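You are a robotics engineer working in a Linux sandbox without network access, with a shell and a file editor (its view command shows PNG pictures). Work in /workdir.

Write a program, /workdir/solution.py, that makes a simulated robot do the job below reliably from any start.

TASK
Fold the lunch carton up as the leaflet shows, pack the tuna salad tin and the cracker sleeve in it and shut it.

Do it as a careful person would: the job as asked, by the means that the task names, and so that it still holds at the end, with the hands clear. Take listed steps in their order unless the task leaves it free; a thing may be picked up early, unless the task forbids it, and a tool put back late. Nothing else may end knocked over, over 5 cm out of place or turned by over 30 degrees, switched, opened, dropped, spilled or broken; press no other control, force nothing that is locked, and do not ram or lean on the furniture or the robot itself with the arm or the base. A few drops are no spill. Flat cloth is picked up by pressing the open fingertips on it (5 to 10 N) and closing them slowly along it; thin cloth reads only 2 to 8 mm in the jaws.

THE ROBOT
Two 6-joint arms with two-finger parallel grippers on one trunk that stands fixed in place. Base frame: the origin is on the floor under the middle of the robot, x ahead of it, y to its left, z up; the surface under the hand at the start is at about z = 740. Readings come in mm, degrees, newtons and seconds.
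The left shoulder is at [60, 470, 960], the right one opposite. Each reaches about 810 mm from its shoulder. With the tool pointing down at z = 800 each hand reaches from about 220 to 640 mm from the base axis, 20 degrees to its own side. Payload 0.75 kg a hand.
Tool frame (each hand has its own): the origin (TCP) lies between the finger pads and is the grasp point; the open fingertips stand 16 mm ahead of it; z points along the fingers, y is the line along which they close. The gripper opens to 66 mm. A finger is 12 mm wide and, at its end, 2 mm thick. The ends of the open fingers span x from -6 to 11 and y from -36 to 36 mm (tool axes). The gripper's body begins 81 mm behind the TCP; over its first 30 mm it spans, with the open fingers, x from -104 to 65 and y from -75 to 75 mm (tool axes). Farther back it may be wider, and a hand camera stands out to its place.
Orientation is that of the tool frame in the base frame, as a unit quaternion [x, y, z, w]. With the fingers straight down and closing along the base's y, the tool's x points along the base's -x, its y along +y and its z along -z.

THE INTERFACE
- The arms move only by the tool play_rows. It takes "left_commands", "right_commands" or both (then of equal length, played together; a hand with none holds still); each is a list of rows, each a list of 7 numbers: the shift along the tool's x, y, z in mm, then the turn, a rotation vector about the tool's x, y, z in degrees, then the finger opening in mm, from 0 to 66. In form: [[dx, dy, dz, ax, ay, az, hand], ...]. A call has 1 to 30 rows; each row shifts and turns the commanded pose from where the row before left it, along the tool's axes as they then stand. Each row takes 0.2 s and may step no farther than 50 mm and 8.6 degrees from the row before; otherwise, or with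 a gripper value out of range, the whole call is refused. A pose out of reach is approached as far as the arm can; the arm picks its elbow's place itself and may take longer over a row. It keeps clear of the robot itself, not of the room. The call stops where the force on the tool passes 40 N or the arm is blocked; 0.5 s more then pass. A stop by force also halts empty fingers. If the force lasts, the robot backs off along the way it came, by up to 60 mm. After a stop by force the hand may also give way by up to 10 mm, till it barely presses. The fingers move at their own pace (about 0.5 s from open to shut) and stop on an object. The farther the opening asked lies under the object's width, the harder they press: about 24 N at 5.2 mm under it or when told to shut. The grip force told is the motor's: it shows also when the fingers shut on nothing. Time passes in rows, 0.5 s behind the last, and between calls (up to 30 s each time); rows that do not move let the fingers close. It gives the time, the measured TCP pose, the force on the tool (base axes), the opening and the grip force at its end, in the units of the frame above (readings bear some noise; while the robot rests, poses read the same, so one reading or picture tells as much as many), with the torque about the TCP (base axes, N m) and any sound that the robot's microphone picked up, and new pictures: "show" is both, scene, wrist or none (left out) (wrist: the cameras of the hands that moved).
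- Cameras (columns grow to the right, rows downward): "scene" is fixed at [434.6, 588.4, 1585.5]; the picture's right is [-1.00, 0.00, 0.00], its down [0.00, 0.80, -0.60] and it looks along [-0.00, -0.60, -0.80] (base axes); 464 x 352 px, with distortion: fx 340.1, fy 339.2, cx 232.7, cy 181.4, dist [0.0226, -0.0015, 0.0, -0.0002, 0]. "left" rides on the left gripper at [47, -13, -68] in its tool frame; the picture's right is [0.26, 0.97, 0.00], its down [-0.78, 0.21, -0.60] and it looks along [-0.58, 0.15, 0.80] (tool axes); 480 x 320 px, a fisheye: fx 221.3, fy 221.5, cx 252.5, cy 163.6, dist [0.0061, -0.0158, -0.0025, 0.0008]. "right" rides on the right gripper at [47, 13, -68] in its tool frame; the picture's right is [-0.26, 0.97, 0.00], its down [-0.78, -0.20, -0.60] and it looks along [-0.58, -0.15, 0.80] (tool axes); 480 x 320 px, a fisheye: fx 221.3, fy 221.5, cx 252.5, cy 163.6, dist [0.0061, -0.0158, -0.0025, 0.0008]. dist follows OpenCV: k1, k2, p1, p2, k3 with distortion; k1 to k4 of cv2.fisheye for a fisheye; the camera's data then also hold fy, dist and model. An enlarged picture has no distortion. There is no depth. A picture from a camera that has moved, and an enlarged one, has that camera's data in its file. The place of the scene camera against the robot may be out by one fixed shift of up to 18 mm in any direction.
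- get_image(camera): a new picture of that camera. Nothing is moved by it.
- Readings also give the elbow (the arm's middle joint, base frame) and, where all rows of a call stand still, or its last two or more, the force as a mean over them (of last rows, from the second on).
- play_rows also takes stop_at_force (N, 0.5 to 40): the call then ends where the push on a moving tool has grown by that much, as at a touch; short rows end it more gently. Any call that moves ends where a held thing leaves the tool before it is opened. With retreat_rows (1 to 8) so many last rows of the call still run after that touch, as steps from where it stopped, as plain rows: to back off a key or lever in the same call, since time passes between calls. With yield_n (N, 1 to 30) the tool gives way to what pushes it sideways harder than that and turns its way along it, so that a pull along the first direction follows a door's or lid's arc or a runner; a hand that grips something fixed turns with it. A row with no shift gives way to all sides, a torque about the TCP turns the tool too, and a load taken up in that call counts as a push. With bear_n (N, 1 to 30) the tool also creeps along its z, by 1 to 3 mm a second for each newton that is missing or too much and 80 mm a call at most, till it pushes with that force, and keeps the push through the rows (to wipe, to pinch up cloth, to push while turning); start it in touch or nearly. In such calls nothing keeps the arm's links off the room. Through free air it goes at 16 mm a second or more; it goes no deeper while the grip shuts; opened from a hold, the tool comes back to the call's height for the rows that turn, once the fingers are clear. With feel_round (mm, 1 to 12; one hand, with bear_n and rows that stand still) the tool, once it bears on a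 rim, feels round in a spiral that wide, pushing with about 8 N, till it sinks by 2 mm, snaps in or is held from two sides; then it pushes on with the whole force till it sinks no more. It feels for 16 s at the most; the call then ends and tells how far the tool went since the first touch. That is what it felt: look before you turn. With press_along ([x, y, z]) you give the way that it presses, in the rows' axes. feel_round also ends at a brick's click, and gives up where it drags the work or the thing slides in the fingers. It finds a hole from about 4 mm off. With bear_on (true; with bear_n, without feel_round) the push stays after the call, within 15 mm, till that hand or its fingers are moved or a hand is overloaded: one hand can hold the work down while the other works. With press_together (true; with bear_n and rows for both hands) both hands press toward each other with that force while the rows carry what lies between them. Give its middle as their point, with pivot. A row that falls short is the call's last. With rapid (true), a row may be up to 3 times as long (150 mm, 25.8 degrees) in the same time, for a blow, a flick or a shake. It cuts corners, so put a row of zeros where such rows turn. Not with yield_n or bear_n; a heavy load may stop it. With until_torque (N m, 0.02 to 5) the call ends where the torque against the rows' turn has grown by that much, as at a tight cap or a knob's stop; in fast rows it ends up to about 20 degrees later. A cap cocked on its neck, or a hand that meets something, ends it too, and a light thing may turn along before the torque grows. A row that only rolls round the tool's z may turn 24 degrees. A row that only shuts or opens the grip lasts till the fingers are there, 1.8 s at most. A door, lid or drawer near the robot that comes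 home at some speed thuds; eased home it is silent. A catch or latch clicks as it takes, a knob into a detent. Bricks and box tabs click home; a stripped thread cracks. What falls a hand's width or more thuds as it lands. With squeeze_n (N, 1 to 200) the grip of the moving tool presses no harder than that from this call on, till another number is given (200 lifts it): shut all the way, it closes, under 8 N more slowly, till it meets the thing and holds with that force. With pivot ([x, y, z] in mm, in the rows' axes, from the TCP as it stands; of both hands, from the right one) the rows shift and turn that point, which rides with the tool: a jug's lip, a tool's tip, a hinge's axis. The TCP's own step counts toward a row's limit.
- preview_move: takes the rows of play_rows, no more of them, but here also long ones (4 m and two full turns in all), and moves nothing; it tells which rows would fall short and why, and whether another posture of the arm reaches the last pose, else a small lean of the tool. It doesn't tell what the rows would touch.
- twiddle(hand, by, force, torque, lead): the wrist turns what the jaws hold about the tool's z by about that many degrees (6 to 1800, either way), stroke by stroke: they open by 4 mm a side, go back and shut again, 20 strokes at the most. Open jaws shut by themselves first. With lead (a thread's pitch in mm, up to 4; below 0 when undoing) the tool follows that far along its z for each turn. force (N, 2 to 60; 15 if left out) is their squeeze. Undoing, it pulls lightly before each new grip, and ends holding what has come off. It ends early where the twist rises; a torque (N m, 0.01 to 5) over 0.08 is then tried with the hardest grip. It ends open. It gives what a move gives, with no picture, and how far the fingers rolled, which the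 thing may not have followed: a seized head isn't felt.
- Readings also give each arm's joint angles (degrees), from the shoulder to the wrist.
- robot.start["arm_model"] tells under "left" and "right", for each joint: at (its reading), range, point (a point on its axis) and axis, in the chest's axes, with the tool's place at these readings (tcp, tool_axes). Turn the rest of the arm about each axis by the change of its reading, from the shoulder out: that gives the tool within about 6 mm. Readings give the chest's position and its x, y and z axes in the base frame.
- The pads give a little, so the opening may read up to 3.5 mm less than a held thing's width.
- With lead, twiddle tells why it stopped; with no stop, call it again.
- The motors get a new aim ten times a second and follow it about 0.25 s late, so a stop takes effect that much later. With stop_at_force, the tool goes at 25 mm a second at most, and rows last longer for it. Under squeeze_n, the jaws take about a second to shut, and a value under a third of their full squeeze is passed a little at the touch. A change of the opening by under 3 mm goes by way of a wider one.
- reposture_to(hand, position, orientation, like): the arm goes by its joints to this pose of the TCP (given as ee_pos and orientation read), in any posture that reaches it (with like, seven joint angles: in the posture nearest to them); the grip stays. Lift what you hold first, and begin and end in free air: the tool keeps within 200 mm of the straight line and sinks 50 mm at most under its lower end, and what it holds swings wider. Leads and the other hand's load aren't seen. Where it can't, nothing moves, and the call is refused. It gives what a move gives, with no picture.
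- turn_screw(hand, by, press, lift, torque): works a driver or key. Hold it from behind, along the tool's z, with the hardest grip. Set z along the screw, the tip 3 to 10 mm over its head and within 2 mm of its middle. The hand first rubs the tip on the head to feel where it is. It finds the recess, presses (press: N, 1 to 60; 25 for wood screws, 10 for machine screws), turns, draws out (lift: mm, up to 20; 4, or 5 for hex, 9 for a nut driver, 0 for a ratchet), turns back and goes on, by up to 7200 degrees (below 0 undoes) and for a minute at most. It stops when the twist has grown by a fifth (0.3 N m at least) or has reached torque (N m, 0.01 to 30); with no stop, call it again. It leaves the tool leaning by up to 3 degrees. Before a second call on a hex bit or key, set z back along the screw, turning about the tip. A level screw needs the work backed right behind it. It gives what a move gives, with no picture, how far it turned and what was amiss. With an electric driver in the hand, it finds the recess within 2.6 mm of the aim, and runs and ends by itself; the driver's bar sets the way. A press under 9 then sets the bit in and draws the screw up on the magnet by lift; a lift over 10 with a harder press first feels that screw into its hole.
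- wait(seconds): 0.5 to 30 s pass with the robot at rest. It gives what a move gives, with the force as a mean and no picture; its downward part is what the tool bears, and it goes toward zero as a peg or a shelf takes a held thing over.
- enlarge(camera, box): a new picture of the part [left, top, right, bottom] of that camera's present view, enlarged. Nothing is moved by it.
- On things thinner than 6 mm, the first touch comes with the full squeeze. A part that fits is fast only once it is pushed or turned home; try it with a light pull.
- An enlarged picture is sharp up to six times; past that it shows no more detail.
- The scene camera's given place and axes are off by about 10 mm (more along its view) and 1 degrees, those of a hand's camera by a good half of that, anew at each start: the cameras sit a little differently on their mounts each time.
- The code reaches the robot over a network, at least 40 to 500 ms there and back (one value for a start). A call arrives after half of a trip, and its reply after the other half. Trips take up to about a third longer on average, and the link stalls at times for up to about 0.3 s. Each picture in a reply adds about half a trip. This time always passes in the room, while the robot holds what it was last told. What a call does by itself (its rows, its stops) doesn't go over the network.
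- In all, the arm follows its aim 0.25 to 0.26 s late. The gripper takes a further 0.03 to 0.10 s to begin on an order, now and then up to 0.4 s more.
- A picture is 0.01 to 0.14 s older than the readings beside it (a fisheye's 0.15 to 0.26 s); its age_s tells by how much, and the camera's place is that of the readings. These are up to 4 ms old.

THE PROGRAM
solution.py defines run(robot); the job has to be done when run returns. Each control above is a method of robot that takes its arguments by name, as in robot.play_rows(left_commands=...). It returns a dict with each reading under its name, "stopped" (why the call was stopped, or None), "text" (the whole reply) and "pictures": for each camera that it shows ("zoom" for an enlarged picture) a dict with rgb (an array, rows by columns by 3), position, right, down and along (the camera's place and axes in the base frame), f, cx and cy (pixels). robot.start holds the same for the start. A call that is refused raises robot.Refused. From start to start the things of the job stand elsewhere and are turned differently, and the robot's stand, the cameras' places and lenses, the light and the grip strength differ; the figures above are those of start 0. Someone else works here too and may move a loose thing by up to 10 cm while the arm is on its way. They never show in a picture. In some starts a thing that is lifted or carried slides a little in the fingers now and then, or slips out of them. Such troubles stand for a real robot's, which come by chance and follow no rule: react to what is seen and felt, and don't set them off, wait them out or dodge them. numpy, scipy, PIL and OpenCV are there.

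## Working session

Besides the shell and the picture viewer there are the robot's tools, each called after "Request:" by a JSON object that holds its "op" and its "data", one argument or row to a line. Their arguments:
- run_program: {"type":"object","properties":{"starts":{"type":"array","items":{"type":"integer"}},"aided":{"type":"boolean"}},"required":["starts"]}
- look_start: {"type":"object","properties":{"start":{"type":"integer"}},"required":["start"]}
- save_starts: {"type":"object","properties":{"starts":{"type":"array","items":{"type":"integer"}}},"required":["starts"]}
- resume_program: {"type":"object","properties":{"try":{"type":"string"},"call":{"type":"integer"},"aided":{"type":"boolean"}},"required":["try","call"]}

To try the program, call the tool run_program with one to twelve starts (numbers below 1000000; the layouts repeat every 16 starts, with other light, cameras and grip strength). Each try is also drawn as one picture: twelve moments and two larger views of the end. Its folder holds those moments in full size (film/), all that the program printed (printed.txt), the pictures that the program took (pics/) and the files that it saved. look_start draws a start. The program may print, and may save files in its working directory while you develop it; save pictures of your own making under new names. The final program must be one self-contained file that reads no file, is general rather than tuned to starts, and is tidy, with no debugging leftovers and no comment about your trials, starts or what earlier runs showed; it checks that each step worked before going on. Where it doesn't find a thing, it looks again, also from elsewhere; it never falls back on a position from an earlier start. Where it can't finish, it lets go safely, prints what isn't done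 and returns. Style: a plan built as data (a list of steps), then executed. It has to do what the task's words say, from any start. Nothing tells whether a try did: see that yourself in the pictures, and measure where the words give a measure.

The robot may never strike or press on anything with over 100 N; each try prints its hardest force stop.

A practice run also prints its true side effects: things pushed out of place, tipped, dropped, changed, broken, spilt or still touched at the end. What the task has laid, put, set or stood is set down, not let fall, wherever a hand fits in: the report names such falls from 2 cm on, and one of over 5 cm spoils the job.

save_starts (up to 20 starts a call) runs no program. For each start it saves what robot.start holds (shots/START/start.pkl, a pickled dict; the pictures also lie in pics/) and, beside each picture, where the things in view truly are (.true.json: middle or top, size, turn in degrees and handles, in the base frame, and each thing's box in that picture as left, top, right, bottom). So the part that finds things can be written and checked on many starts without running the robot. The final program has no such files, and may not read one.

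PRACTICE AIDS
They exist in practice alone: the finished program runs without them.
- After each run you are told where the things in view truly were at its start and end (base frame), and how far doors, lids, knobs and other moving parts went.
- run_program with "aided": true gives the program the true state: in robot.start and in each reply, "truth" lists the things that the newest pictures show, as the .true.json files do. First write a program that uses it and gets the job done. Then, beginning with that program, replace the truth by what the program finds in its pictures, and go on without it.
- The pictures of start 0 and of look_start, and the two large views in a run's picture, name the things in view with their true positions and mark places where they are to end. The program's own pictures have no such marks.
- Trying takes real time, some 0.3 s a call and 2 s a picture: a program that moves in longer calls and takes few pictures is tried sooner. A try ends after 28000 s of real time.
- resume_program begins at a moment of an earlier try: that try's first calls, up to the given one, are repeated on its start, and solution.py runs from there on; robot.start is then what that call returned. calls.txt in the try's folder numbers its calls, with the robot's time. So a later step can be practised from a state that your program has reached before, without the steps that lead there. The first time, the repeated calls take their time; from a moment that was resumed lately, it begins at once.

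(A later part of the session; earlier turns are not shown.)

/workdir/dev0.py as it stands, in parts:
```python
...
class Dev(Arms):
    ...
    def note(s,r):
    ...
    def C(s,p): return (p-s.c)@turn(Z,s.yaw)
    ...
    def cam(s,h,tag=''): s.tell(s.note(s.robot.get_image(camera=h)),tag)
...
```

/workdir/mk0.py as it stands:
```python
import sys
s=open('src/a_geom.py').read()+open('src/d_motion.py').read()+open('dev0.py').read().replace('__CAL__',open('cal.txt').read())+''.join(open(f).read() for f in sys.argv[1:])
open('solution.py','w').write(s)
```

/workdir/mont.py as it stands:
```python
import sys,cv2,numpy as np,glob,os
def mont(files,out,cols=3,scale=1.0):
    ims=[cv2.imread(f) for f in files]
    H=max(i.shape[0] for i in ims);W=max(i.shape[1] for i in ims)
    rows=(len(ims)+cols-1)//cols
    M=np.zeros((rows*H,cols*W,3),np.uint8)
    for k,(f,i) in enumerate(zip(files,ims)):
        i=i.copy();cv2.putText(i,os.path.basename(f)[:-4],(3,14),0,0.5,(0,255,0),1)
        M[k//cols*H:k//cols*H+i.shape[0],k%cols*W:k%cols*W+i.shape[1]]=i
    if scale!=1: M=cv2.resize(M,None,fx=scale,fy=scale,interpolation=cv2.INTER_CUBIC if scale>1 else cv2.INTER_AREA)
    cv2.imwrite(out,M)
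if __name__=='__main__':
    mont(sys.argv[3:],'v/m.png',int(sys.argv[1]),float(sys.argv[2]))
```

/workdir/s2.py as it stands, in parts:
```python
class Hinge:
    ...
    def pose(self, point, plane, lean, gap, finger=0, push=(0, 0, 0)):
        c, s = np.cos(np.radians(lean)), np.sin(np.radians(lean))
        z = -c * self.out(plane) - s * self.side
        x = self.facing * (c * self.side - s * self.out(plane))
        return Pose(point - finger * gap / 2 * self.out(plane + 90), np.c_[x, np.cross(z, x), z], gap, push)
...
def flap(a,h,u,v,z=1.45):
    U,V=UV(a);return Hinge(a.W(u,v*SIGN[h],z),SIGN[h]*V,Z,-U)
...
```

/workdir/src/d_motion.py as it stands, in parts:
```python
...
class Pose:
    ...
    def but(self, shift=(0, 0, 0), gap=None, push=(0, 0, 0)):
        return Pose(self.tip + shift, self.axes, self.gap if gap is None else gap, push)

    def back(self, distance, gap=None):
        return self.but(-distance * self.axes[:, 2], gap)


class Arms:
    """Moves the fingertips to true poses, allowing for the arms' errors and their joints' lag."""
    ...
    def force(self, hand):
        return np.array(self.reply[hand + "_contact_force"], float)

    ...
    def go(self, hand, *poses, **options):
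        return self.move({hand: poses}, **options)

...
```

```bash
cd /workdir && cat s2.py && cat e.py && cat e_side.py
```

```text
class Hinge:
    """A crease: a point on it, the panel's way when flat and when square, and the way along it that the hand leans."""
    def __init__(self, point, flat, square, side, facing=1):
        self.point, self.flat, self.square, self.side, self.facing = point, flat, square, side, facing
    def out(self, angle):
        return np.cos(np.radians(angle)) * self.flat + np.sin(np.radians(angle)) * self.square
    def at(self, angle, radius, inward=0.0):
        return self.point + radius * self.out(angle) + inward * self.out(angle + 90)
    def pose(self, point, plane, lean, gap, finger=0, push=(0, 0, 0)):
        c, s = np.cos(np.radians(lean)), np.sin(np.radians(lean))
        z = -c * self.out(plane) - s * self.side
        x = self.facing * (c * self.side - s * self.out(plane))
        return Pose(point - finger * gap / 2 * self.out(plane + 90), np.c_[x, np.cross(z, x), z], gap, push)
def UV(a): return turn(Z,a.yaw)[:,0],turn(Z,a.yaw)[:,1]
def wall(a,h,e,v):
    U,V=UV(a);return Hinge(a.W(e*48.9,v*SIGN[h],1.45),e*U,Z,SIGN[h]*V)
def hold(a,h,p,o,gap=66,F=14):
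    q=a.P((*p,5),o,gap);a.choose_wrist(h,[q.but((0,0,80)),q]);a.go(h,q.but((0,0,80)),q.but((0,0,6)));a.go(h,q,q.but(push=(0,0,-F)),step=4);a.say(h,'hold');a.H=a.goal[h]
def braced(a,h,ps,step):
    o=OTHER[h];return a.move({h:ps,o:[a.H.but(push=a.H.push-p.push*[.8,.8,0]) for p in ps]},step=step)
def scoop(a,h,H,r,N=12,lean=47,top=75,follow=.6,plane=80):
    W=lambda th,rr,push=(0,0,0): H.pose(H.at(th,rr),plane+follow*th,lean,66,-1,push)
    z0=7*np.sin(np.radians(lean))-2
    p=W(0,r+7).but((0,0,z0))
    a.choose_wrist(h,[p.but((0,0,70))]+[W(t,r) for t in (0,25,50,75)]);a.go(h,p.but((0,0,70)),p.but((0,0,12)));a.settle(h);a.go(h,p,p.but(push=(0,0,-5)),step=3);a.say(h,'touch')
    dz=a.miss(h)[2]+z0
    at=lambda th,lift=4: W(th,r).but(dz*H.out(90+follow*th),push=lift*H.out(th+90)-N*H.out(th))
    braced(a,h,[at(0,-3)]*3,6);a.say(h,'push')
    braced(a,h,[at(t) for t in np.linspace(5,top,8)],8);a.say(h,top)
    braced(a,h,[W(top-30,r+25)],10);a.cam(h,'rel')
def overpose(H,th,r,lean,f=0,edge=62,plane=80):
    pt=H.at(th,edge,-1.5)-(edge-r)*H.out(max(plane,th))
    return H.pose(pt,plane,lean,66,-1,f*H.out(th+90))
def park(a,h): return a.P((0,SIGN[h]*230,150),(-90*SIGN[h],30,0),66)
def tilted(a,t):
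    U,V=UV(a);R=turn(V,-t);o=a.W(-48.9,0,1.45)
    return lambda p: Pose(o+R@(p.tip-o),R@p.axes,p.gap,p.push)
def ear(a,h,e,th):
    W=wall(a,h,e,80);return Hinge(W.at(th,38),W.side,W.out(th+90),W.out(th))
def earpose(a,h,e,th,al,off=-5,f=0):
    E=ear(a,h,e,th);az=np.interp(al,[0,90],[-100,-58] if e>0 else [-75,-90])
    return Pose(E.at(al,30,off),turn(Z,a.yaw)@aim(az*SIGN[h],48,0),0,f*E.out(al+90))
def clamp(a,h,th=84,v=30,lean=30,F=16):
    G=wall(a,h,-1,v);t0=a.ang['F'];g=lambda t,gap,f=0: G.pose(G.at(t,43),t,lean,gap,push=-f*G.out(t))
    p=g(t0,40);a.choose_wrist(h,[p.back(70),p]);a.go(h,p.back(70));a.go(h,p,step=20);a.settle(h);a.go(h,g(t0,0));a.go(h,g(th,0),g(th,0,F),step=5);a.H=a.goal[h];a.say(h,'clamp')
def unclamp(a,h):
    a.go(h,a.goal[h].but());a.go(h,a.goal[h].but(gap=40));a.go(h,a.goal[h].back(80))
def foldear(a,h,e,top=140):
    th=a.ang['FB'[e>0]];U,V=UV(a);V=V*SIGN[h];n=h[0]+'fb'[e>0]+'e';a0=a.ang.get(n,0)
    ps=[earpose(a,h,e,th,al,f=1.5) for al in np.linspace(a0,top,11)];p=earpose(a,h,e,th,a0,-16)
    a.choose_wrist(h,[p.back(60)]+ps);a.go(h,p.but(70*V+70*Z),p.but(40*V+10*Z),p,step=25)
    a.go(h,*ps,step=8);a.say(h,n);a.cam(h,'over')
    a.go(h,*[earpose(a,h,e,th,al) for al in np.linspace(top-15,75,4)],step=10);a.go(h,a.goal[h].back(70));a.cam(h,'rel')
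def flap(a,h,u,v,z=1.45):
    U,V=UV(a);return Hinge(a.W(u,v*SIGN[h],z),SIGN[h]*V,Z,-U)
def rollpose(a,h,ph,u=-5,r=40,sq=0):
    S=flap(a,h,u,81,65);tau=np.interp(ph,[60,90,180],[50,42,0]);up=S.at(90+ph,r,-np.interp(ph,[120,180],[2,6]))
    gap=min(66,(4.3-(up-S.point)@S.flat)/np.cos(np.radians(tau)))
    p=S.pose(up,90-tau,12,gap,1);return p.but(gap=max(gap-sq,0))
def rollpose(a,h,ph,u=-5):
    S=flap(a,h,u,83.3,64.5);tau=np.interp(ph,[0,90,170],[55,42,0]);r=np.interp(ph,[0,90,155,170,180],[28,37,47,43,42])
    up=S.at(90+min(ph,90),6.7)+r*S.out(90+ph)-1.5*S.out(180+ph)
    gap=(2-(up-S.point)@S.flat)/np.cos(np.radians(tau))
    return S.pose(up,90-tau,12,max(gap,56) if ph<90 else gap,1)
def roll(a,h):
    s=h[0];o=OTHER[h];O=flap(a,h,-5,83.3);o0=a.ang[s+'ow']
    rise=lambda k: O.pose(O.at(o0+k*(90-o0),108-12*k,-20+18*k),35,12,20+36*k,1)
    p=rise(0);a.choose_wrist(h,[p]+[rollpose(a,h,x) for x in range(0,181,20)])
    a.go(h,p.back(50));a.go(h,p,step=20);a.cam(h,'in')
    a.go(h,*[rise(k) for k in (.25,.5,.75,1)],step=8)
    G=wall(a,o,-1,30);a.go(o,G.pose(G.at(89,43),89,30,0,push=(0,0,-14)),step=3)
    for ph in (45,90,120,155,180):
        a.go(h,*[rollpose(a,h,x) for x in (ph-20,ph-10,ph)],step=4);a.say(h,ph);a.cam(h)
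    a.go(h,a.goal[h].but(gap=0));a.cam(h);a.go(h,a.goal[h].but(gap=0,push=(0,0,-8)));a.say(h,'pinch');a.cam(h)
    a.go(h,a.goal[h].but(gap=40));a.go(h,a.goal[h].back(70));a.cam(h,'rel');a.look(at=(0,100*SIGN[h],30))
def run(robot):
    Arms.anchor=Arms.resync
    a=Dev(robot);a.cam('left');a.look();a.go('right',a.goal['right'].but(gap=0,push=(0,0,-16)));roll(a,'left')
def raise_side(a,h):
    o=OTHER[h];s=h[0];clamp(a,o,a.ang['F']+2);H=a.H;U,V=UV(a)
    O=flap(a,h,-25,83.3)
    g=lambda t,r=112: O.pose(O.at(t,r)+3*Z,np.interp(t,[0,90],[40,55]),12,66,-1)
    p=g(0,145);a.choose_wrist(h,[p]+[g(t) for t in range(0,91,15)]);a.go(h,p.but(70*Z),p)
    a.go(o,H.but(),H.but(40*Z+6*U),step=8);c,y=a.c,a.yaw;a.cam(h,'lifted');a.c,a.yaw=c,y
    a.go(h,g(0),step=8)
    a.move({h:[g(10)],o:[H.but(),H]},step=6);a.cam(h,'down')
    a.go(h,*[g(t) for t in np.linspace(20,88,6)],step=10);a.cam(h,'up')
    a.go(h,*[g(t) for t in np.linspace(75,35,4)],step=12);a.go(h,g(35,170));a.cam(h,'rel')
def roll(a,h):
    s=h[0];O=flap(a,h,-5,83.3);o0=a.ang[s+'ow']
    rise=lambda o,ph=0: O.pose(O.at(o,65)+43*O.out(o+ph),35,12,66,1)
    p=rise(o0-16);a.choose_wrist(h,[p]+[rollpose(a,h,x) for x in range(60,181,20)])
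    a.go(h,p.back(50));a.go(h,p,step=20);a.cam(h,'in')
    a.go(h,*[rise(o) for o in np.linspace(o0,90,4)],step=8)
    for ph in (20,45): a.go(h,rise(90,ph),step=5);a.cam(h,ph)
    for ph in (90,120,150,180):
        a.go(h,*[rollpose(a,h,x) for x in (ph-20,ph-10,ph)],step=4);a.say(h,ph);a.cam(h)
    a.go(h,a.goal[h].but(gap=0));a.say(h,'pinch');a.cam(h)
    a.go(h,a.goal[h].but(gap=40));a.go(h,a.goal[h].back(70));a.cam(h,'rel');a.look(at=(0,100*SIGN[h],30))
def run(robot):
    a=Dev(robot);a.look();raise_side(a,'left');roll(a,'left')
```

```bash
cd /workdir && cat runs/035_start0/printed.txt && ls runs/035_start0 runs/035_start0/pics | head -60 && cat geo.py && cat e_back.py e_ears.py && grep -n "def front" -A16 runs/023_start0/solution.py
```

```text
  LOOK  [385.8  -5. ] 0.2 0 B=69 F=76 lbe=70 lfe=72 liw=1 low=39 lwt=1 rbe=69 rfe=69 rwt=1
  LOOK  [385.8  -5. ] 0.2 0 B=69 F=76 lbe=70 lfe=72 liw=1 low=39 lwt=1 rbe=69 rfe=69 rwt=1
  LOOK in [385.8  -5. ] 0.2 0 B=69 F=69 lbe=70 lfe=72 liw=1 low=39 lwt=1 rbe=69 rfe=69 rwt=1
l 45 t 287.3 at [-4.5 79.2 73.4] miss [0.4 4.  1.1] F [-3.9  5.2  2.6] g 56.3
  LOOK  [386.   -5.3] 0.1 0 B=69 F=87 lbe=90 lfe=90 liw=12 low=90 lwt=28 rbe=69 rfe=69
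l 90 t 290.5 at [-4.1 64.5 49. ] miss [0.9 2.  3.5] F [-2.2  5.9  3.7] g 61.2
  LOOK  [386.   -5.7] 0.1 0 B=69 F=88 lbe=90 lfe=90 liw=12 low=90 lwt=74 rbe=69 rfe=69
l 120 t 294.0 at [-4.8 62.8 37. ] miss [0.2 0.3 3.3] F [-3.3  6.   4.3] g 50.9
  LOOK  [386.  -6.] 0.0 0 B=68 F=88 lbe=90 lfe=90 liw=28 low=90 lwt=87 rbe=69 rfe=69
l 155 t 296.8 at [-6.9 69.1 24.5] miss [-1.9 -1.3  4.1] F [-3.5  5.5  3. ] g 31.0
  LOOK  [386.   -6.8] 0.0 0 B=68 F=89 lbe=89 lfe=89 liw=67 low=90 lwt=86 rbe=69 rfe=69 rwt=1
l 180 t 298.5 at [-5.8 79.2 26.1] miss [-0.8 -1.   3.6] F [  6.9 -10.4  -3.9] g 10.3
  LOOK  [386.2  -7. ] -0.2 0 B=68 F=89 lbe=89 lfe=90 liw=109 low=90 lwt=70 rbe=69 rfe=69 rwt=1
  LOOK  [386.2  -7. ] -0.2 0 B=68 F=89 lbe=89 lfe=90 liw=108 low=90 lwt=72 rbe=69 rfe=69 rwt=1
l pinch t 301.1 at [-7.2 80.2 25.7] miss [-1.7 -0.1  3.2] F [ 5.3 -7.8  2.2] g 8.4
  LOOK  [386.  -7.] 0.0 0 B=68 F=89 lbe=89 lfe=90 liw=108 low=90 lwt=72 rbe=69 rfe=69 rwt=1
  LOOK rel [386.   -6.8] 0.0 0 B=68 F=89 lbe=70 lfe=85 liw=60 low=51 lwt=49 rbe=69 rfe=69 rwt=1
  LOOK  [386.   -6.8] 0.0 0 B=68 F=89 lbe=70 lfe=85 liw=60 low=51 lwt=49 rbe=69 rfe=69 rwt=1
runs/035_start0:
calls.txt
film
film.png
pics
printed.txt
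solution.py

runs/035_start0/pics:
164_left.json
164_left.png
165_scene.json
165_scene.png
166_left.json
166_left.png
167_zoom.json
167_zoom.png
171_left.json
171_left.png
175_left.json
175_left.png
178_left.json
178_left.png
180_left.json
180_left.png
182_left.json
182_left.png
184_left.json
184_left.png
186_left.json
186_left.png
188_left.json
188_left.png
191_left.json
191_left.png
192_zoom.json
192_zoom.png
exec(open('src/a_geom.py').read());exec(open('src/b_carton.py').read());exec(open('src/d_motion.py').read())
from scipy.spatial import cKDTree
from scipy.ndimage import distance_transform_edt as edt
np.set_printoptions(precision=1,suppress=True,linewidth=200)
DIST=[edt(BLANK!=k+1)/2 for k in range(len(NAMES))]
def loft(secs,st=2.):
    secs=np.array(secs,float);P=[]
    ds=np.linspace(secs[0,0],secs[-1,0],int((secs[-1,0]-secs[0,0])/st)+1)
    for d in ds:
        x0,x1,y0,y1=[np.interp(d,secs[:,0],secs[:,i]) for i in range(1,5)]
        xs=np.linspace(x0,x1,int((x1-x0)/st)+2);ys=np.linspace(y0,y1,int((y1-y0)/st)+2)
        P+=[(x-2,y,-d) for x in xs for y in ys if x in(x0,x1) or y in(y0,y1) or d in(ds[0],ds[-1])]
    return np.array(P)
FING=loft([(0,-3,7,0,2),(45,-20,15,2.5,22),(55,-27,20,3,27),(65,-32,25,3.7,27),(75,-25,24,4,27),(92,-20,20,4,27)])
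RAIL=loft([(92,-26,26,-75,75),(120,-26,26,-75,75)],4);BODY=loft([(120,-30,30,-35,35),(230,-30,30,-35,35)],6)
HOUS=np.r_[loft([(110,-112,-60,-22,22),(155,-112,-60,-22,22)],4),loft([(125,-60,-30,-10,10),(150,-60,-30,-10,10)],4)]
CAM=loft([(84,42,65,-12,12),(112,42,65,-12,12)],4)
def parts(h,p):
    f=FING+[0,p.gap/2,0];t=f[:,2]>-8
    D={'tip+':f[t],'tip-':f[t]*[1,-1,1],'f+':f[~t],'f-':f[~t]*[1,-1,1],'rail':RAIL,'body':BODY,'hous':HOUS,'cam':CAM-[0,13*SIGN[h],0]}
    return {k:v@p.axes.T+p.tip for k,v in D.items()}
SHORT=dict(F='front',B='back',L='lid',T='tuck',**{s[0]+k:s+' '+n for s in HANDS for k,n in dict(fe='front ear',be='back ear',ow='outer',wt='top',iw='inner',lw='wing').items()})
def angs(**k):
    a=np.zeros(len(NAMES))
    for n,v in k.items(): a[NAMES.index(SHORT[n])]=v
    return a
class A:
    c=np.array([370,0,740.]);yaw=0
    def W(s,u,v,z): return s.c+turn(Z,s.yaw)@[u,v,z]
    def P(s,p,o,gap=0,f=0,push=(0,0,0)):
        R=turn(Z,s.yaw)@(aim(*o) if np.ndim(o)==1 else o)
        return Pose(s.W(*p)-R[:,1]*f*gap/2,R,gap,turn(Z,s.yaw)@push)
a=A()
def check(poses,lim=6,tag='',**k):
    R,S=panel_frames(angs(**k),turn(Z,a.yaw),a.c);out=[];PP={h:parts(h,p) for h,p in poses.items()};inv={v:k for k,v in SHORT.items()}
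    for h,p in poses.items():
        q=inverse(h,p.tip-p.axes@FINGERTIP,p.axes);out.append(h[0].upper()+(' UNREACH' if q is None else str(q[2:].round().astype(int).tolist())))
        for n,P in PP[h].items():
            if P[:,2].min()-740<lim: out.append(f'{n}/table {P[:,2].min()-740:.0f}')
            ds=np.hypot(np.maximum(P[:,0]-150,0),np.maximum(P[:,2]-890,0)).min()
            if ds<45: out.append(f'{n}/stand {ds:.0f}')
            for j in range(len(NAMES)):
                L=(P-S[j])@R[j];d=np.hypot(DIST[j][blank_cells(L)],np.maximum(abs(L[:,2]-1.45)-1.45,0)).min()
                if d<lim and not (abs(R[j][2,2])>.999 and abs(S[j][2]-740)<1): out.append(f'{n}/{inv.get(NAMES[j])} {d:.0f}')
    if len(poses)>1:
        T=cKDTree(np.vstack(list(PP['right'].values())));d,n=min((T.query(P[::3])[0].min(),n) for n,P in PP['left'].items());out.append(f'hands {n} {d:.0f}')
    print(tag,', '.join(out))
def draw(frames):
    rows=[]
    for poses,k in frames:
        R,S=panel_frames(angs(**k),turn(Z,a.yaw),a.c);ims=[]
        for A_,B_ in (((0,-1,0),(0,0,-1)),((1,0,0),(0,0,-1)),((0,-1,0),(-1,0,0))):
            im=np.full((330,460,3),255,np.uint8);M=np.array([A_,B_]).T;o=[230,310 if B_[2] else 200]
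            px=lambda P:np.rint((P-a.c)@M*1.1+o).astype(np.int32)
            for h,p in poses.items():
                for P in parts(h,p).values(): cv2.polylines(im,[cv2.convexHull(px(P))],True,(200,0,0) if h=='left' else (0,140,0))
            for j,pn in enumerate(PANELS.values()): cv2.polylines(im,[px(np.c_[np.array(pn[3]),np.full(len(pn[3]),1.45)]@R[j].T+S[j])],True,(0,0,220))
            ims.append(im)
        rows.append(np.hstack(ims))
    cv2.imwrite('v/m.png',np.vstack(rows))
def track(h,ps):
    for r in (-90,90):
        o=[]
        for p in ps:
            q=inverse(h,p.tip-p.axes@FINGERTIP,p.axes,r)
            if q is None: o.append('X');continue
            r=q[3];o.append('/'.join('%.0f'%x for x in q[3:]))
        print('  ',' '.join(o))
def back(a):
    h='left';o='right'
    a.move({o:[a.goal[o].but((0,0,20)),a.goal[o].but((0,-20,90))],h:[a.goal[h].back(50),a.goal[h].back(110)]})
    hold(a,o,(-8,55),(90,35,-90),0,22)
    H=wall(a,h,1,86)
    scoop(a,h,H,61.3,N=10,follow=.7)
    a.look()
    t0=a.ang['B'];B=wall(a,h,1,46)
    b=lambda t: Pose(B.at(t,176,np.interp(t,[30,90],[-26,-12])),turn(Z,a.yaw)@aim(-80,58,0),0)
    p=b(t0-3);U,V=UV(a)
    a.move({o:[a.goal[o].but((0,0,20)),a.goal[o].but((0,-20,90))],h:[a.goal[h].back(80,0)]})
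    hold(a,o,(0,-105),(90,45,0),0,22)
    a.choose_wrist(h,[p.but(60*V+50*Z),p]+[b(t) for t in (50,80,110,145)])
    a.go(h,p.but(60*V+50*Z),p.but(50*V),p,step=20);a.say(h,'in');a.cam(h)
    a.go(h,*[b(t) for t in np.linspace(t0+5,70,5)],step=15);a.look()
    a.go(h,*[b(t) for t in np.linspace(80,143,7)],step=15);a.say(h,'over');a.look();a.robot.wait(seconds=30);a.robot.wait(seconds=30)
    a.go(h,*[b(t) for t in np.linspace(135,65,7)],step=20);a.go(h,a.goal[h].but(100*V),park(a,h));a.look()
def run(robot):
    a=Dev(robot);back(a)
def ears(a):
    for h in HANDS:
        o=OTHER[h];clamp(a,o);a.cam(h)
        foldear(a,h,1);foldear(a,h,-1);unclamp(a,o);a.look()
        a.go(o,a.P((-50,SIGN[o]*200,130),(-90*SIGN[o],40,0),0))
def run(robot):
    a=Dev(robot);a.go('right',a.goal['right'].back(120));a.look();ears(a)
352:def front(a):
353-    h='left';P=a.P
354-    a.move({'left':[P((-60,180,120),(-90,45,0),66)],'right':[P((0,-40,120),(110,35,0),0)]})
355-    hold(a,'right',(20,22),(122,45,30),0,22)
356-    H=wall(a,h,-1,50)
357-    for k in range(3):
358-        if a.ang['F']<18: scoop(a,h,H,62.2)
359-    t0=a.ang['F'];p=overpose(H,t0,48,47)
360-    a.go(h,p.but(8*H.flat+25*Z),p.but(8*H.flat),p,step=12)
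361-    braced(a,h,[overpose(H,t,48,47,6) for t in np.linspace(t0+10,160,10)],10);a.say(h,'over');a.cam(h)
362-    braced(a,h,[overpose(H,t,48,47,0) for t in np.linspace(150,70,6)],10);a.cam(h,'rel');a.look()
363-def back(a):
364-    h='left';o='right';F=a.ang['F']
365-    a.go(o,a.goal[o].but((0,0,20)),a.goal[o].but((0,-50,90),66),park(a,o))
366-    G=wall(a,h,-1,45);g=lambda t,gap=0,d=(0,0,0): G.pose(G.at(t,45)+d,t,50,gap)
367-    a.go(h,g(F,50));a.go(h,g(F,0));a.say(h,'grip')
368-    d=np.array([415,-15,740])-a.c
```

```bash
cd /workdir && cat runs/034_start0/printed.txt; cat runs/033_start0/printed.txt; ls v; python3 -c "
import json
for t in json.load(open('shots/0/pics/000_scene.true.json')) if True else 0: print(t)
" 2>&1 | cut -c1-600 | head -30; ls shots/0 shots/0/pics
```

```text
  LOOK  [385.8  -5. ] 0.2 0 B=69 F=76 lbe=70 lfe=72 liw=1 low=39 lwt=1 rbe=69 rfe=69 rwt=1
  LOOK  [385.8  -5. ] 0.2 0 B=69 F=76 lbe=70 lfe=72 liw=1 low=39 lwt=1 rbe=69 rfe=69 rwt=1
  LOOK in [385.8  -5. ] 0.2 0 B=69 F=69 lbe=70 lfe=72 liw=1 low=39 lwt=1 rbe=69 rfe=69 rwt=1
l 45 t 287.5 at [-4.4 80.9 71.2] miss [0.6 3.6 1. ] F [-3.6  5.7  2.5] g 56.4
  LOOK  [386.   -5.3] 0.1 0 B=69 F=87 lbe=90 lfe=90 liw=12 low=90 lwt=29 rbe=69 rfe=69
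l 90 t 290.0 at [-4.3 67.1 49.5] miss [0.6 2.7 2.3] F [-3.6  5.6  3.8] g 56.4
  LOOK  [386.   -5.7] 0.1 0 B=69 F=88 lbe=90 lfe=90 liw=12 low=90 lwt=75 rbe=69 rfe=69
l 120 t 294.0 at [-4.3 66.1 40.4] miss [0.7 1.7 3.7] F [-3.3  5.3  4. ] g 44.8
  LOOK  [386.   -5.8] 0.0 0 B=68 F=88 lbe=89 lfe=89 liw=23 low=89 lwt=90 rbe=69 rfe=69
l 150 t 296.8 at [-4.7 69.2 30.8] miss [ 0.3 -0.6  4.8] F [-3.3  6.3  3.3] g 31.6
  LOOK  [386.   -6.3] -0.1 0 B=68 F=89 lbe=89 lfe=89 liw=56 low=89 lwt=90 rbe=69 rfe=69
l 180 t 298.9 at [-4.7 74.1 27.3] miss [ 0.3 -6.1 16.8] F [-2.6  1.1 17.6] g 19.1
  LOOK  [386.2  -6.8] -0.2 0 B=68 F=89 lbe=90 lfe=89 liw=74 low=89 lwt=90 rbe=69 rfe=69 row=1 rwt=1
l pinch t 300.0 at [-4.6 75.1 27.4] miss [ 0.7 -5.6 16.9] F [-0.3 -1.  21.9] g 18.6
  LOOK  [386.2  -6.8] -0.2 0 B=67 F=89 lbe=89 lfe=89 liw=77 low=89 lwt=88 rbe=69 rfe=69 row=1 rwt=1
  LOOK rel [386.   -6.8] 0.0 0 B=67 F=89 lbe=74 lfe=86 liw=46 low=59 lwt=58 rbe=69 rfe=69 row=1 rwt=1
  LOOK  [386.   -6.8] 0.0 0 B=67 F=89 lbe=74 lfe=86 liw=46 low=59 lwt=58 rbe=69 rfe=69 row=1 rwt=1
  LOOK  [388.2  -8. ] -1.1 0 B=69 F=78 lbe=89 lfe=89 liw=107 low=90 lwt=70 rbe=69 rfe=69
  LOOK  [388.2  -8. ] -1.1 0 B=69 F=78 lbe=89 lfe=89 liw=107 low=90 lwt=70 rbe=69 rfe=69
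  LOOK F90 [387.  -7.] -0.8 0 B=69 F=88 lbe=89 lfe=89 liw=101 low=89 lwt=66 rbe=69 rfe=69
l 14 t 306.0 at [-11.3  79.3  14. ] miss [ 0.7 -0.9 -1. ] F [-2.1  0.6  0. ] g 14.3
  LOOK  [387.   -6.8] -0.7 0 B=69 F=89 lbe=89 lfe=89 liw=107 low=90 lwt=69 rbe=69 rfe=69 rwt=1
l 10 t 307.1 at [-10.8  79.9  13.9] miss [ 1.  -0.1 -1.1] F [-2.6  4.2 -0.6] g 8.8
  LOOK  [387.   -6.8] -0.7 0 B=69 F=89 lbe=90 lfe=90 liw=111 low=90 lwt=69 rbe=69 rfe=69 rwt=1
l 7 t 308.9 at [-10.   79.5  14. ] miss [ 1.8 -0.5 -1. ] F [ 0.2 -0.3 -0.4] g 8.5
  LOOK  [387.   -7.2] -0.7 0 B=69 F=89 lbe=90 lfe=90 liw=112 low=90 lwt=68 rbe=69 rfe=69 rwt=1
l 4 t 310.5 at [-10.   79.8  14. ] miss [ 1.8 -0.5 -1. ] F [ 0.1 -0.7  1.3] g 8.4
  LOOK  [387.   -7.2] -0.7 0 B=69 F=89 lbe=90 lfe=90 liw=112 low=90 lwt=68 rbe=69 rfe=69 rwt=1
zoom 285.4982802857796 105.6184846637723
  LOOK  [386.9  -7.1] -0.9 0 B=69 F=89 lbe=90 lfe=90 liw=112 low=90 lwt=69 rbe=69 rfe=69
zoom 281.7956167399441 85.27497940115201
  LOOK  [386.9  -7.1] -0.9 0 B=69 F=89 lbe=90 lfe=90 liw=112 low=90 lwt=69 rbe=69 rfe=69
all.png
m.png
s0.png
time_s
things
shots/0:
pics
start.pkl

shots/0/pics:
000_left.json
000_left.png
000_left.true.json
000_right.json
000_right.png
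000_right.true.json
000_scene.json
000_scene.png
000_scene.true.json
```

View /workdir/start0/pics/000_scene.png

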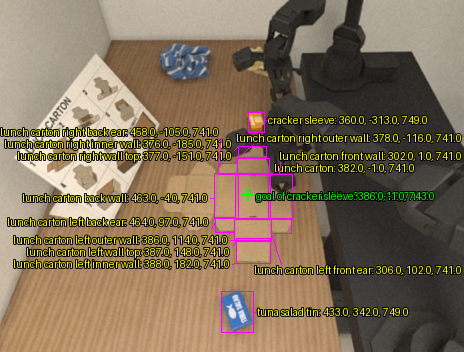

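```bash
cd /workdir && python3 -c "
import json
for t in json.load(open('shots/0/pics/000_scene.true.json'))['things']: print(t)
" 2>&1 | cut -c1-520 | head -30; cat runs/035_start0/calls.txt | tail -32 | cut -c1-200
```

```text
{'name': 'lunch carton', 'centre': [382.0, -1.0, 741.0], 'size': [166.0, 98.0, 3.0], 'yaw': -92.0, 'tilt': 0, 'foot_top_z': [740.0, 743.0], 'box': [235, 173, 270, 219]}
{'name': 'tuna salad tin', 'centre': [433.0, 342.0, 749.0], 'size': [82.0, 52.0, 18.0], 'yaw': -69.0, 'tilt': 0, 'foot_top_z': [740.0, 758.0], 'box': [221, 291, 253, 332]}
{'name': 'lunch carton inside', 'top': [386.0, -1.0, 743.0], 'size': [122.0, 71.0], 'yaw': -92.0}
{'name': 'cracker sleeve', 'centre': [360.0, -313.0, 749.0], 'size': [80.0, 48.0, 18.0], 'yaw': -81.0, 'tilt': 0, 'foot_top_z': [740.0, 758.0], 'box': [248, 112, 264, 132]}
{'name': 'lunch carton left front ear', 'centre': [306.0, 102.0, 741.0], 'handles': [[311.0, 118.0, 741.0]], 'moves': 'turns', 'axis': [1.0, -0.03, 0.0], 'pivot': [303.0, 81.0, 741.0], 'now': -0.0, 'shut_open': [90.0, 0.0], 'box': [271, 218, 291, 233]}
{'name': 'lunch carton left outer wall', 'centre': [386.0, 114.0, 741.0], 'moves': 'turns', 'axis': [1.0, -0.03, 0.0], 'pivot': [385.0, 82.0, 741.0], 'now': -0.0, 'shut_open': [90.0, 0.0], 'box': [234, 218, 271, 240]}
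{'name': 'lunch carton left wall top', 'centre': [387.0, 148.0, 741.0], 'moves': 'turns', 'axis': [1.0, -0.03, 0.0], 'pivot': [387.0, 145.0, 741.0], 'now': -0.0, 'shut_open': [90.0, 0.0], 'box': [236, 238, 270, 241]}
{'name': 'lunch carton left inner wall', 'centre': [388.0, 182.0, 741.0], 'handles': [[389.0, 206.0, 741.0]], 'moves': 'turns', 'axis': [1.0, -0.03, 0.0], 'pivot': [387.0, 152.0, 741.0], 'now': -0.0, 'shut_open': [90.0, 0.0], 'box': [236, 240, 270, 263]}
{'name': 'lunch carton right wall top', 'centre': [377.0, -151.0, 741.0], 'moves': 'turns', 'axis': [-1.0, 0.03, 0.0], 'pivot': [377.0, -148.0, 741.0], 'now': -0.0, 'shut_open': [90.0, 0.0], 'box': [238, 157, 266, 158]}
{'name': 'lunch carton right front ear', 'centre': [300.0, -100.0, 741.0], 'handles': [[303.0, -116.0, 741.0]], 'moves': 'turns', 'axis': [-1.0, 0.03, 0.0], 'pivot': [298.0, -79.0, 741.0], 'now': -0.0, 'shut_open': [90.0, 0.0]}
{'name': 'lunch carton right inner wall', 'centre': [376.0, -185.0, 741.0], 'handles': [[375.0, -208.0, 741.0]], 'moves': 'turns', 'axis': [-1.0, 0.03, 0.0], 'pivot': [377.0, -154.0, 741.0], 'now': -0.0, 'shut_open': [90.0, 0.0], 'box': [238, 146, 266, 157]}
{'name': 'lunch carton right outer wall', 'centre': [378.0, -116.0, 741.0], 'moves': 'turns', 'axis': [-1.0, 0.03, 0.0], 'pivot': [379.0, -85.0, 741.0], 'now': -0.0, 'shut_open': [90.0, 0.0], 'box': [237, 158, 269, 174]}
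{'name': 'lunch carton front wall', 'centre': [302.0, 1.0, 741.0], 'moves': 'turns', 'axis': [0.03, 1.0, 0.0], 'pivot': [333.0, 0.0, 741.0], 'now': 0.0, 'shut_open': [90.0, 0.0], 'box': [268, 174, 292, 219]}
{'name': 'lunch carton left back ear', 'centre': [464.0, 97.0, 741.0], 'handles': [[461.0, 113.0, 741.0]], 'moves': 'turns', 'axis': [1.0, -0.03, 0.0], 'pivot': [466.0, 76.0, 741.0], 'now': 0.0, 'shut_open': [90.0, 0.0], 'box': [215, 217, 234, 232]}
{'name': 'lunch carton right back ear', 'centre': [458.0, -105.0, 741.0], 'handles': [[454.0, -121.0, 741.0]], 'moves': 'turns', 'axis': [-1.0, 0.03, 0.0], 'pivot': [461.0, -84.0, 741.0], 'now': 0.0, 'shut_open': [90.0, 0.0], 'box': [218, 163, 237, 174]}
{'name': 'lunch carton back wall', 'centre': [463.0, -4.0, 741.0], 'moves': 'turns', 'axis': [-0.03, -1.0, 0.0], 'pivot': [431.0, -3.0, 741.0], 'now': -0.0, 'shut_open': [90.0, 0.0], 'box': [214, 173, 238, 218]}
129 270.8 s play_rows
130 271.0 s get_image
131 274.1 s play_rows
132 275.4 s play_rows
133 275.6 s get_image
134 275.8 s get_image
135 276.0 s get_image
136 276.2 s enlarge
137 277.2 s play_rows
138 278.8 s play_rows
139 280.1 s play_rows
140 280.2 s get_image
141 283.4 s play_rows
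142 285.0 s play_rows
143 287.3 s play_rows
144 287.4 s get_image
145 290.5 s play_rows
146 290.6 s get_image
147 294.0 s play_rows
148 294.1 s get_image
149 296.8 s play_rows
150 296.9 s get_image
151 298.5 s play_rows
152 298.6 s get_image
153 299.8 s play_rows
154 299.9 s get_image
155 301.1 s play_rows
156 301.2 s get_image
157 302.6 s play_rows
158 303.7 s play_rows
159 303.9 s get_image
160 304.1 s enlarge
```

```bash
cd /workdir && python3 mont.py 2 1.5 runs/035_start0/pics/182_left.png runs/035_start0/pics/184_left.png runs/035_start0/pics/188_left.png runs/035_start0/pics/192_zoom.png; ls runs/033_start0/pics
```

```text
180_left.json
180_left.png
181_scene.json
181_scene.png
182_left.json
182_left.png
183_zoom.json
183_zoom.png
186_left.json
186_left.png
192_left.json
192_left.png
194_left.json
194_left.png
196_left.json
196_left.png
198_left.json
198_left.png
204_right.json
204_right.png
205_zoom.json
205_zoom.png
206_right.json
206_right.png
207_zoom.json
207_zoom.png
```

View /workdir/v/m.png

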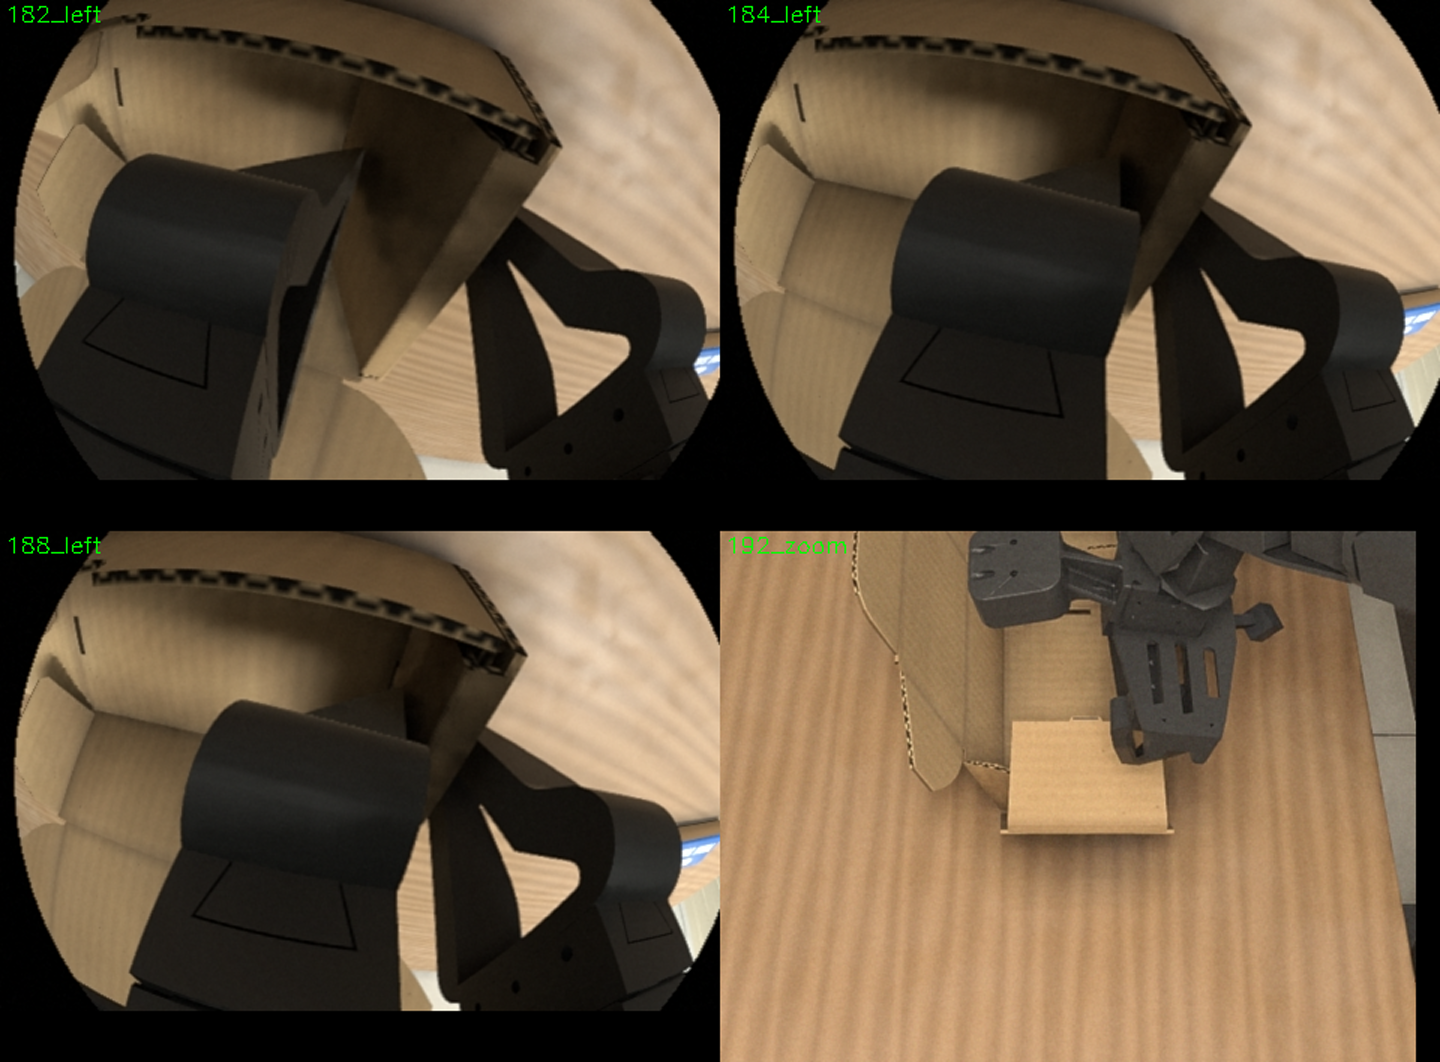

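```bash
cd /workdir && python3 - <<'E'
import cv2,numpy as np
a=cv2.imread('runs/033_start0/pics/205_zoom.png');b=cv2.imread('runs/033_start0/pics/207_zoom.png');c=cv2.imread('runs/035_start0/pics/192_zoom.png')
print(a.shape,c.shape)
g=lambda x:(255*(x/255.)**.5).astype(np.uint8)
c=cv2.resize(c[105:145,215:275],(720,480),interpolation=cv2.INTER_CUBIC)
d=cv2.imread('runs/034_start0/pics/'+sorted(__import__('os').listdir('runs/034_start0/pics'))[-5]);
d=cv2.resize(d[40:200,160:400],(720,480),interpolation=cv2.INTER_CUBIC)
cv2.imwrite('v/m.png',np.vstack([np.hstack([cv2.resize(g(a),(720,480)),cv2.resize(g(b),(720,480))]),np.hstack([c,g(d)])]))
E
```

```text
(480, 480, 3) (354, 464, 3)
```

View /workdir/v/m.png

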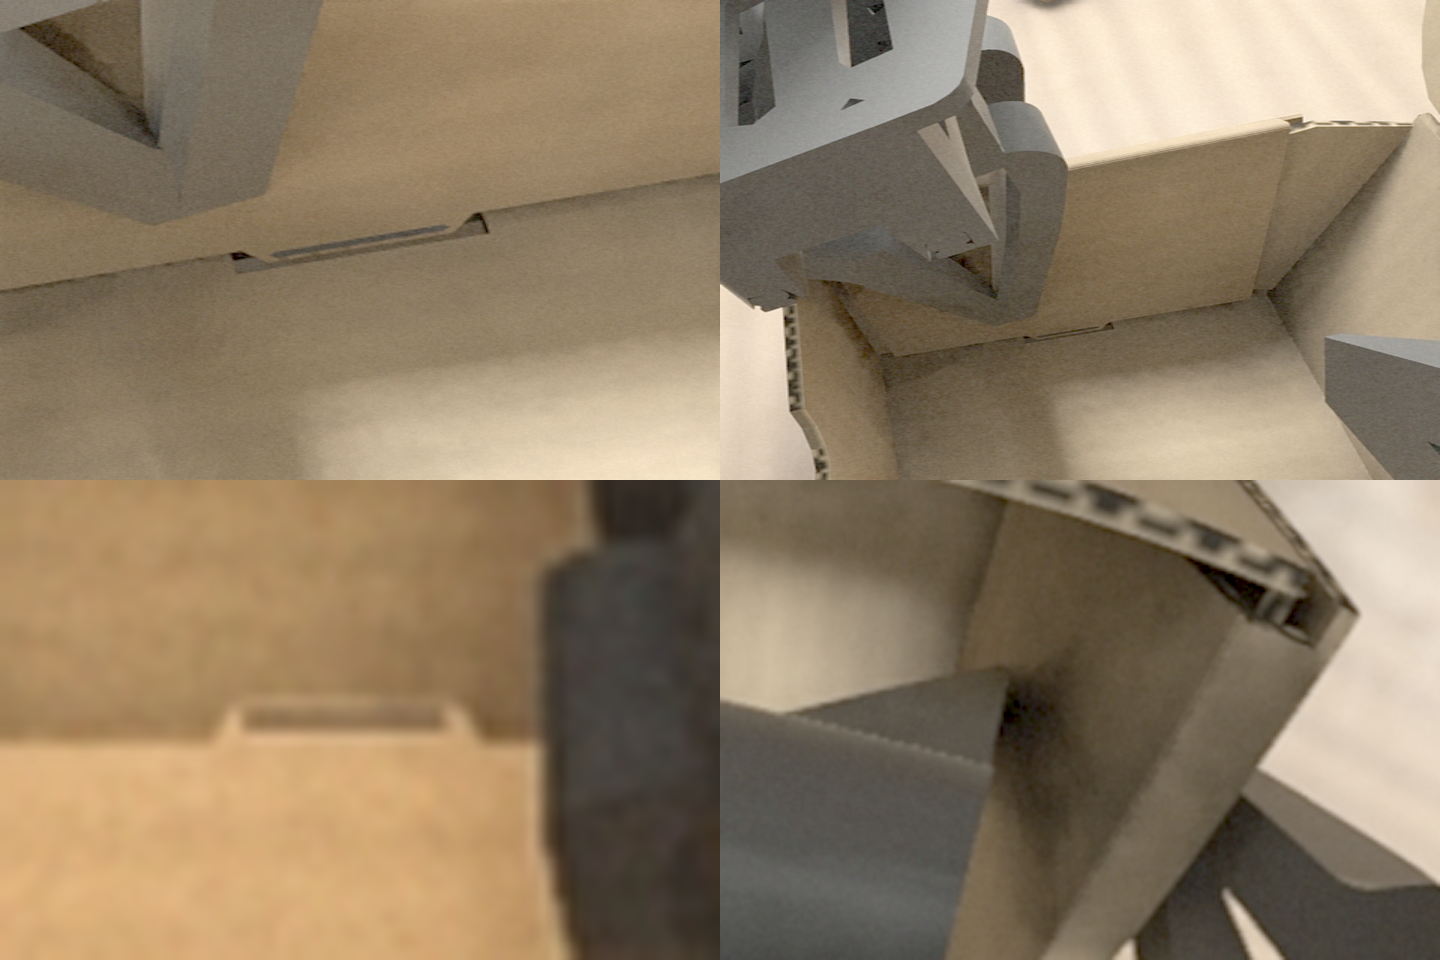

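```bash
cd /workdir && cat > e.py <<'E'
def det(a):
    for n in ('left wall top','left inner wall'):
        t=a.T['lunch carton '+n];print('    ',n[5:8],t['pivot'],t['centre'],t.get('handles'),t['now'])
def run(robot):
    Arms.anchor=Arms.resync
    a=Dev(robot);h='left';a.cam(h);det(a)
    S=flap(a,h,-5,75.1,25)
    def g(dz,tau,extra): return S.pose(S.point+dz*Z,90-tau,12,9.5-41*np.sin(np.radians(tau))-3+extra,1)
    def q(t):
        a.note(robot.get_image(camera=h));print(t,a.C(a.pose(h).tip),a.force(h),a.reply[h+'_finger_gap'],[a.ang[k] for k in ('low','lwt','liw','lfe','lbe')])
    a.go(h,g(0,-8,4),step=2);q('tilt')
    for ex in (3,2,1,0,-1):
        a.go(h,g(6,-8,ex),step=2);q(f'up {ex}')
        a.go(h,g(-8,-8,ex),step=2);q(f'dn {ex}')
    det(a)
    a.go(h,a.goal[h].but(gap=40));a.go(h,a.goal[h].back(70));a.cam(h,'rel')
E
python3 mk0.py s2.py e.py
```

```text
(no output)
```

Request:
{"op": "resume_program", "data": {
  "try": "035_start0",
  "call": 151,
  "aided": true
}}

```text
start 0: the program ran to its end; ended at 327 s after 27 calls; force stops 0; side effects: lunch carton front is still touched; picture: runs/036_start0/film.png
truly, at the start (base frame, mm): lunch carton middle [382.0, -1.0, 741.0], turned -92.0 degrees; tuna salad tin middle [433.0, 342.0, 749.0], turned -69.0 degrees; lunch carton inside top [386.0, -1.0, 743.0], turned -92.0 degrees; cracker sleeve middle [360.0, -313.0, 749.0], turned -81.0 degrees; lunch carton left front ear middle [306.0, 102.0, 741.0], turned to -0.0 degrees (shut 90.0, open 0.0); lunch carton left outer wall middle [386.0, 114.0, 741.0], turned to -0.0 degrees (shut 90.0, open 0.0); lunch carton left wall top middle [387.0, 148.0, 741.0], turned to -0.0 degrees (shut 90.0, open 0.0); lunch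 carton left inner wall middle [388.0, 182.0, 741.0], turned to -0.0 degrees (shut 90.0, open 0.0); lunch carton right wall top middle [377.0, -151.0, 741.0], turned to -0.0 degrees (shut 90.0, open 0.0); lunch carton right front ear middle [300.0, -100.0, 741.0], turned to -0.0 degrees (shut 90.0, open 0.0); lunch carton right inner wall middle [376.0, -185.0, 741.0], turned to -0.0 degrees (shut 90.0, open 0.0); lunch carton right outer wall middle [378.0, -116.0, 741.0], turned to -0.0 degrees (shut 90.0, open 0.0); lunch carton front wall middle [302.0, 1.0, 741.0], turned to 0.0 degrees (shut 90.0, open 0.0); lunch carton left back ear middle [464.0, 97.0, 741.0], turned to 0.0 degrees (shut 90.0, open 0.0); lunch carton right back ear middle [458.0, -105.0, 741.0], turned to 0.0 degrees (shut 90.0, open 0.0); lunch carton back wall middle [463.0, -4.0, 741.0], turned to -0.0 degrees (shut 90.0, open 0.0)
truly, at the end (base frame, mm): lunch carton middle [386.0, -7.0, 742.0], turned -90.0 degrees; tuna salad tin middle [433.0, 342.0, 749.0], turned -69.0 degrees; lunch carton inside top [390.0, -7.0, 743.0], turned -90.0 degrees; cracker sleeve middle [360.0, -313.0, 749.0], turned -81.0 degrees; lunch carton left wall top middle [386.0, 73.0, 805.0], turned to 80.1 degrees (shut 90.0, open 0.0); lunch carton front wall middle [337.0, -7.0, 773.0], turned to 89.2 degrees (shut 90.0, open 0.0); lunch carton right front ear middle [357.0, -94.0, 772.0], turned to 69.1 degrees (shut 90.0, open 0.0); lunch carton left inner wall middle [386.0, 70.0, 775.0], turned to 99.2 degrees (shut 90.0, open 0.0); lunch carton left front ear middle [358.0, 73.0, 772.0], turned to 89.4 degrees (shut 90.0, open 0.0); lunch carton left outer wall middle [386.0, 77.0, 773.0], turned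 to 89.6 degrees (shut 90.0, open 0.0); lunch carton left back ear middle [427.0, 73.0, 777.0], turned to 89.3 degrees (shut 90.0, open 0.0); lunch carton right back ear middle [428.0, -94.0, 777.0], turned to 69.0 degrees (shut 90.0, open 0.0); lunch carton right outer wall middle [386.0, -122.0, 742.0], turned to 0.5 degrees (shut 90.0, open 0.0); lunch carton left lid wing middle [476.0, 88.0, 844.0], turned to 0.1 degrees (shut 90.0, open 0.0); lunch carton back wall middle [447.0, -7.0, 771.0], turned to 67.9 degrees (shut 90.0, open 0.0); lunch carton lid middle [477.0, -7.0, 844.0], turned to 0.3 degrees (shut 90.0, open 0.0)
truly, parts that move: lunch carton left front ear turns from 90 (shut) to 0 (open) degrees: -0 at the start, -0 to 90.1 on the way, 89.4 at the end; lunch carton left outer wall turns from 90 (shut) to 0 (open) degrees: -0 at the start, -0 to 90.4 on the way, 89.6 at the end; lunch carton left wall top turns from 90 (shut) to 0 (open) degrees: -0 at the start, -0 to 87.2 on the way, 80.1 at the end; lunch carton left inner wall turns from 90 (shut) to 0 (open) degrees: -0 at the start, -0 to 108.9 on the way, 99.2 at the end; lunch carton right wall top turns from 90 (shut) to 0 (open) degrees: -0 at the start, -0 to 0.7 on the way, 0.7 at the end; lunch carton right front ear turns from 90 (shut) to 0 (open) degrees: -0 at the start, -0 to 69.1 on the way, 69.1 at the end; lunch carton right inner wall turns from 90 (shut) to 0 (open) degrees: -0 at the start, -0 to -0 on the way, -0 at the end; lunch carton right outer wall turns from 90 (shut) to 0 (open) degrees: -0 at the start, -0 to 0.5 on the way, 0.5 at the end
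  LOOK  [386.2  -7. ] -0.2 0 B=68 F=89 lbe=89 lfe=90 liw=108 low=90 lwt=72 rbe=69 rfe=69 rwt=1
     wal [387.0, 76.0, 805.0] [387.0, 73.0, 806.0] None 72.2
     inn [387.0, 70.0, 807.0] [387.0, 70.0, 776.0] [[387.0, 70.0, 753.0]] 108.0
tilt [-6.5 83.2 29.6] [-4.5  5.1  1.9] 16.9 [89.8, 75.9, 104.3, 89.4, 89.4]
up 3 [-7.1 82.3 32. ] [ 2.3 -4.7 -5.4] 15.4 [89.8, 76.5, 103.6, 89.4, 89.4]
  TEXT ['heard: click']
dn 3 [-6.3 82.6 22.6] [-3.4  2.7  3. ] 15.4 [89.7, 80.8, 99.5, 89.4, 89.3]
up 2 [-6.9 82.1 32.5] [ 1.2 -3.8 -5.8] 15.4 [89.6, 79.8, 99.4, 89.4, 89.3]
dn 2 [-6.4 81.4 23.2] [ 0.  -0.9  2.3] 15.0 [89.6, 81.2, 98.1, 89.4, 89.3]
up 1 [-6.1 81.4 32.5] [ 1.1 -3.9 -5.7] 13.4 [89.6, 80.1, 99.5, 89.4, 89.3]
dn 1 [-6.  81.3 21.2] [-0.9  0.4  3.1] 13.3 [89.7, 82.1, 98.2, 89.4, 89.3]
up 0 [-7.3 81.  31.5] [ 2.5 -5.7 -5.3] 13.3 [89.6, 80.2, 99.0, 89.4, 89.3]
dn 0 [-5.5 82.  22.5] [-1.6  0.9  3.4] 13.4 [89.7, 81.9, 98.5, 89.4, 89.3]
up -1 [-6.7 81.4 32.4] [ 1.2 -2.8 -4.1] 16.6 [89.6, 80.2, 99.0, 89.4, 89.3]
dn -1 [-6.3 80.9 22.4] [-1.1 -0.8  3.1] 12.0 [89.7, 80.5, 99.8, 89.4, 89.3]
     wal [386.0, 77.0, 805.0] [386.0, 73.0, 805.0] None 80.5
     inn [386.0, 70.0, 806.0] [386.0, 70.0, 775.0] [[386.0, 70.0, 752.0]] 99.8
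  LOOK rel [386.  -7.] 0.0 0 B=68 F=89 lbe=89 lfe=89 liw=99 low=90 lwt=80 rbe=69 rfe=69
```

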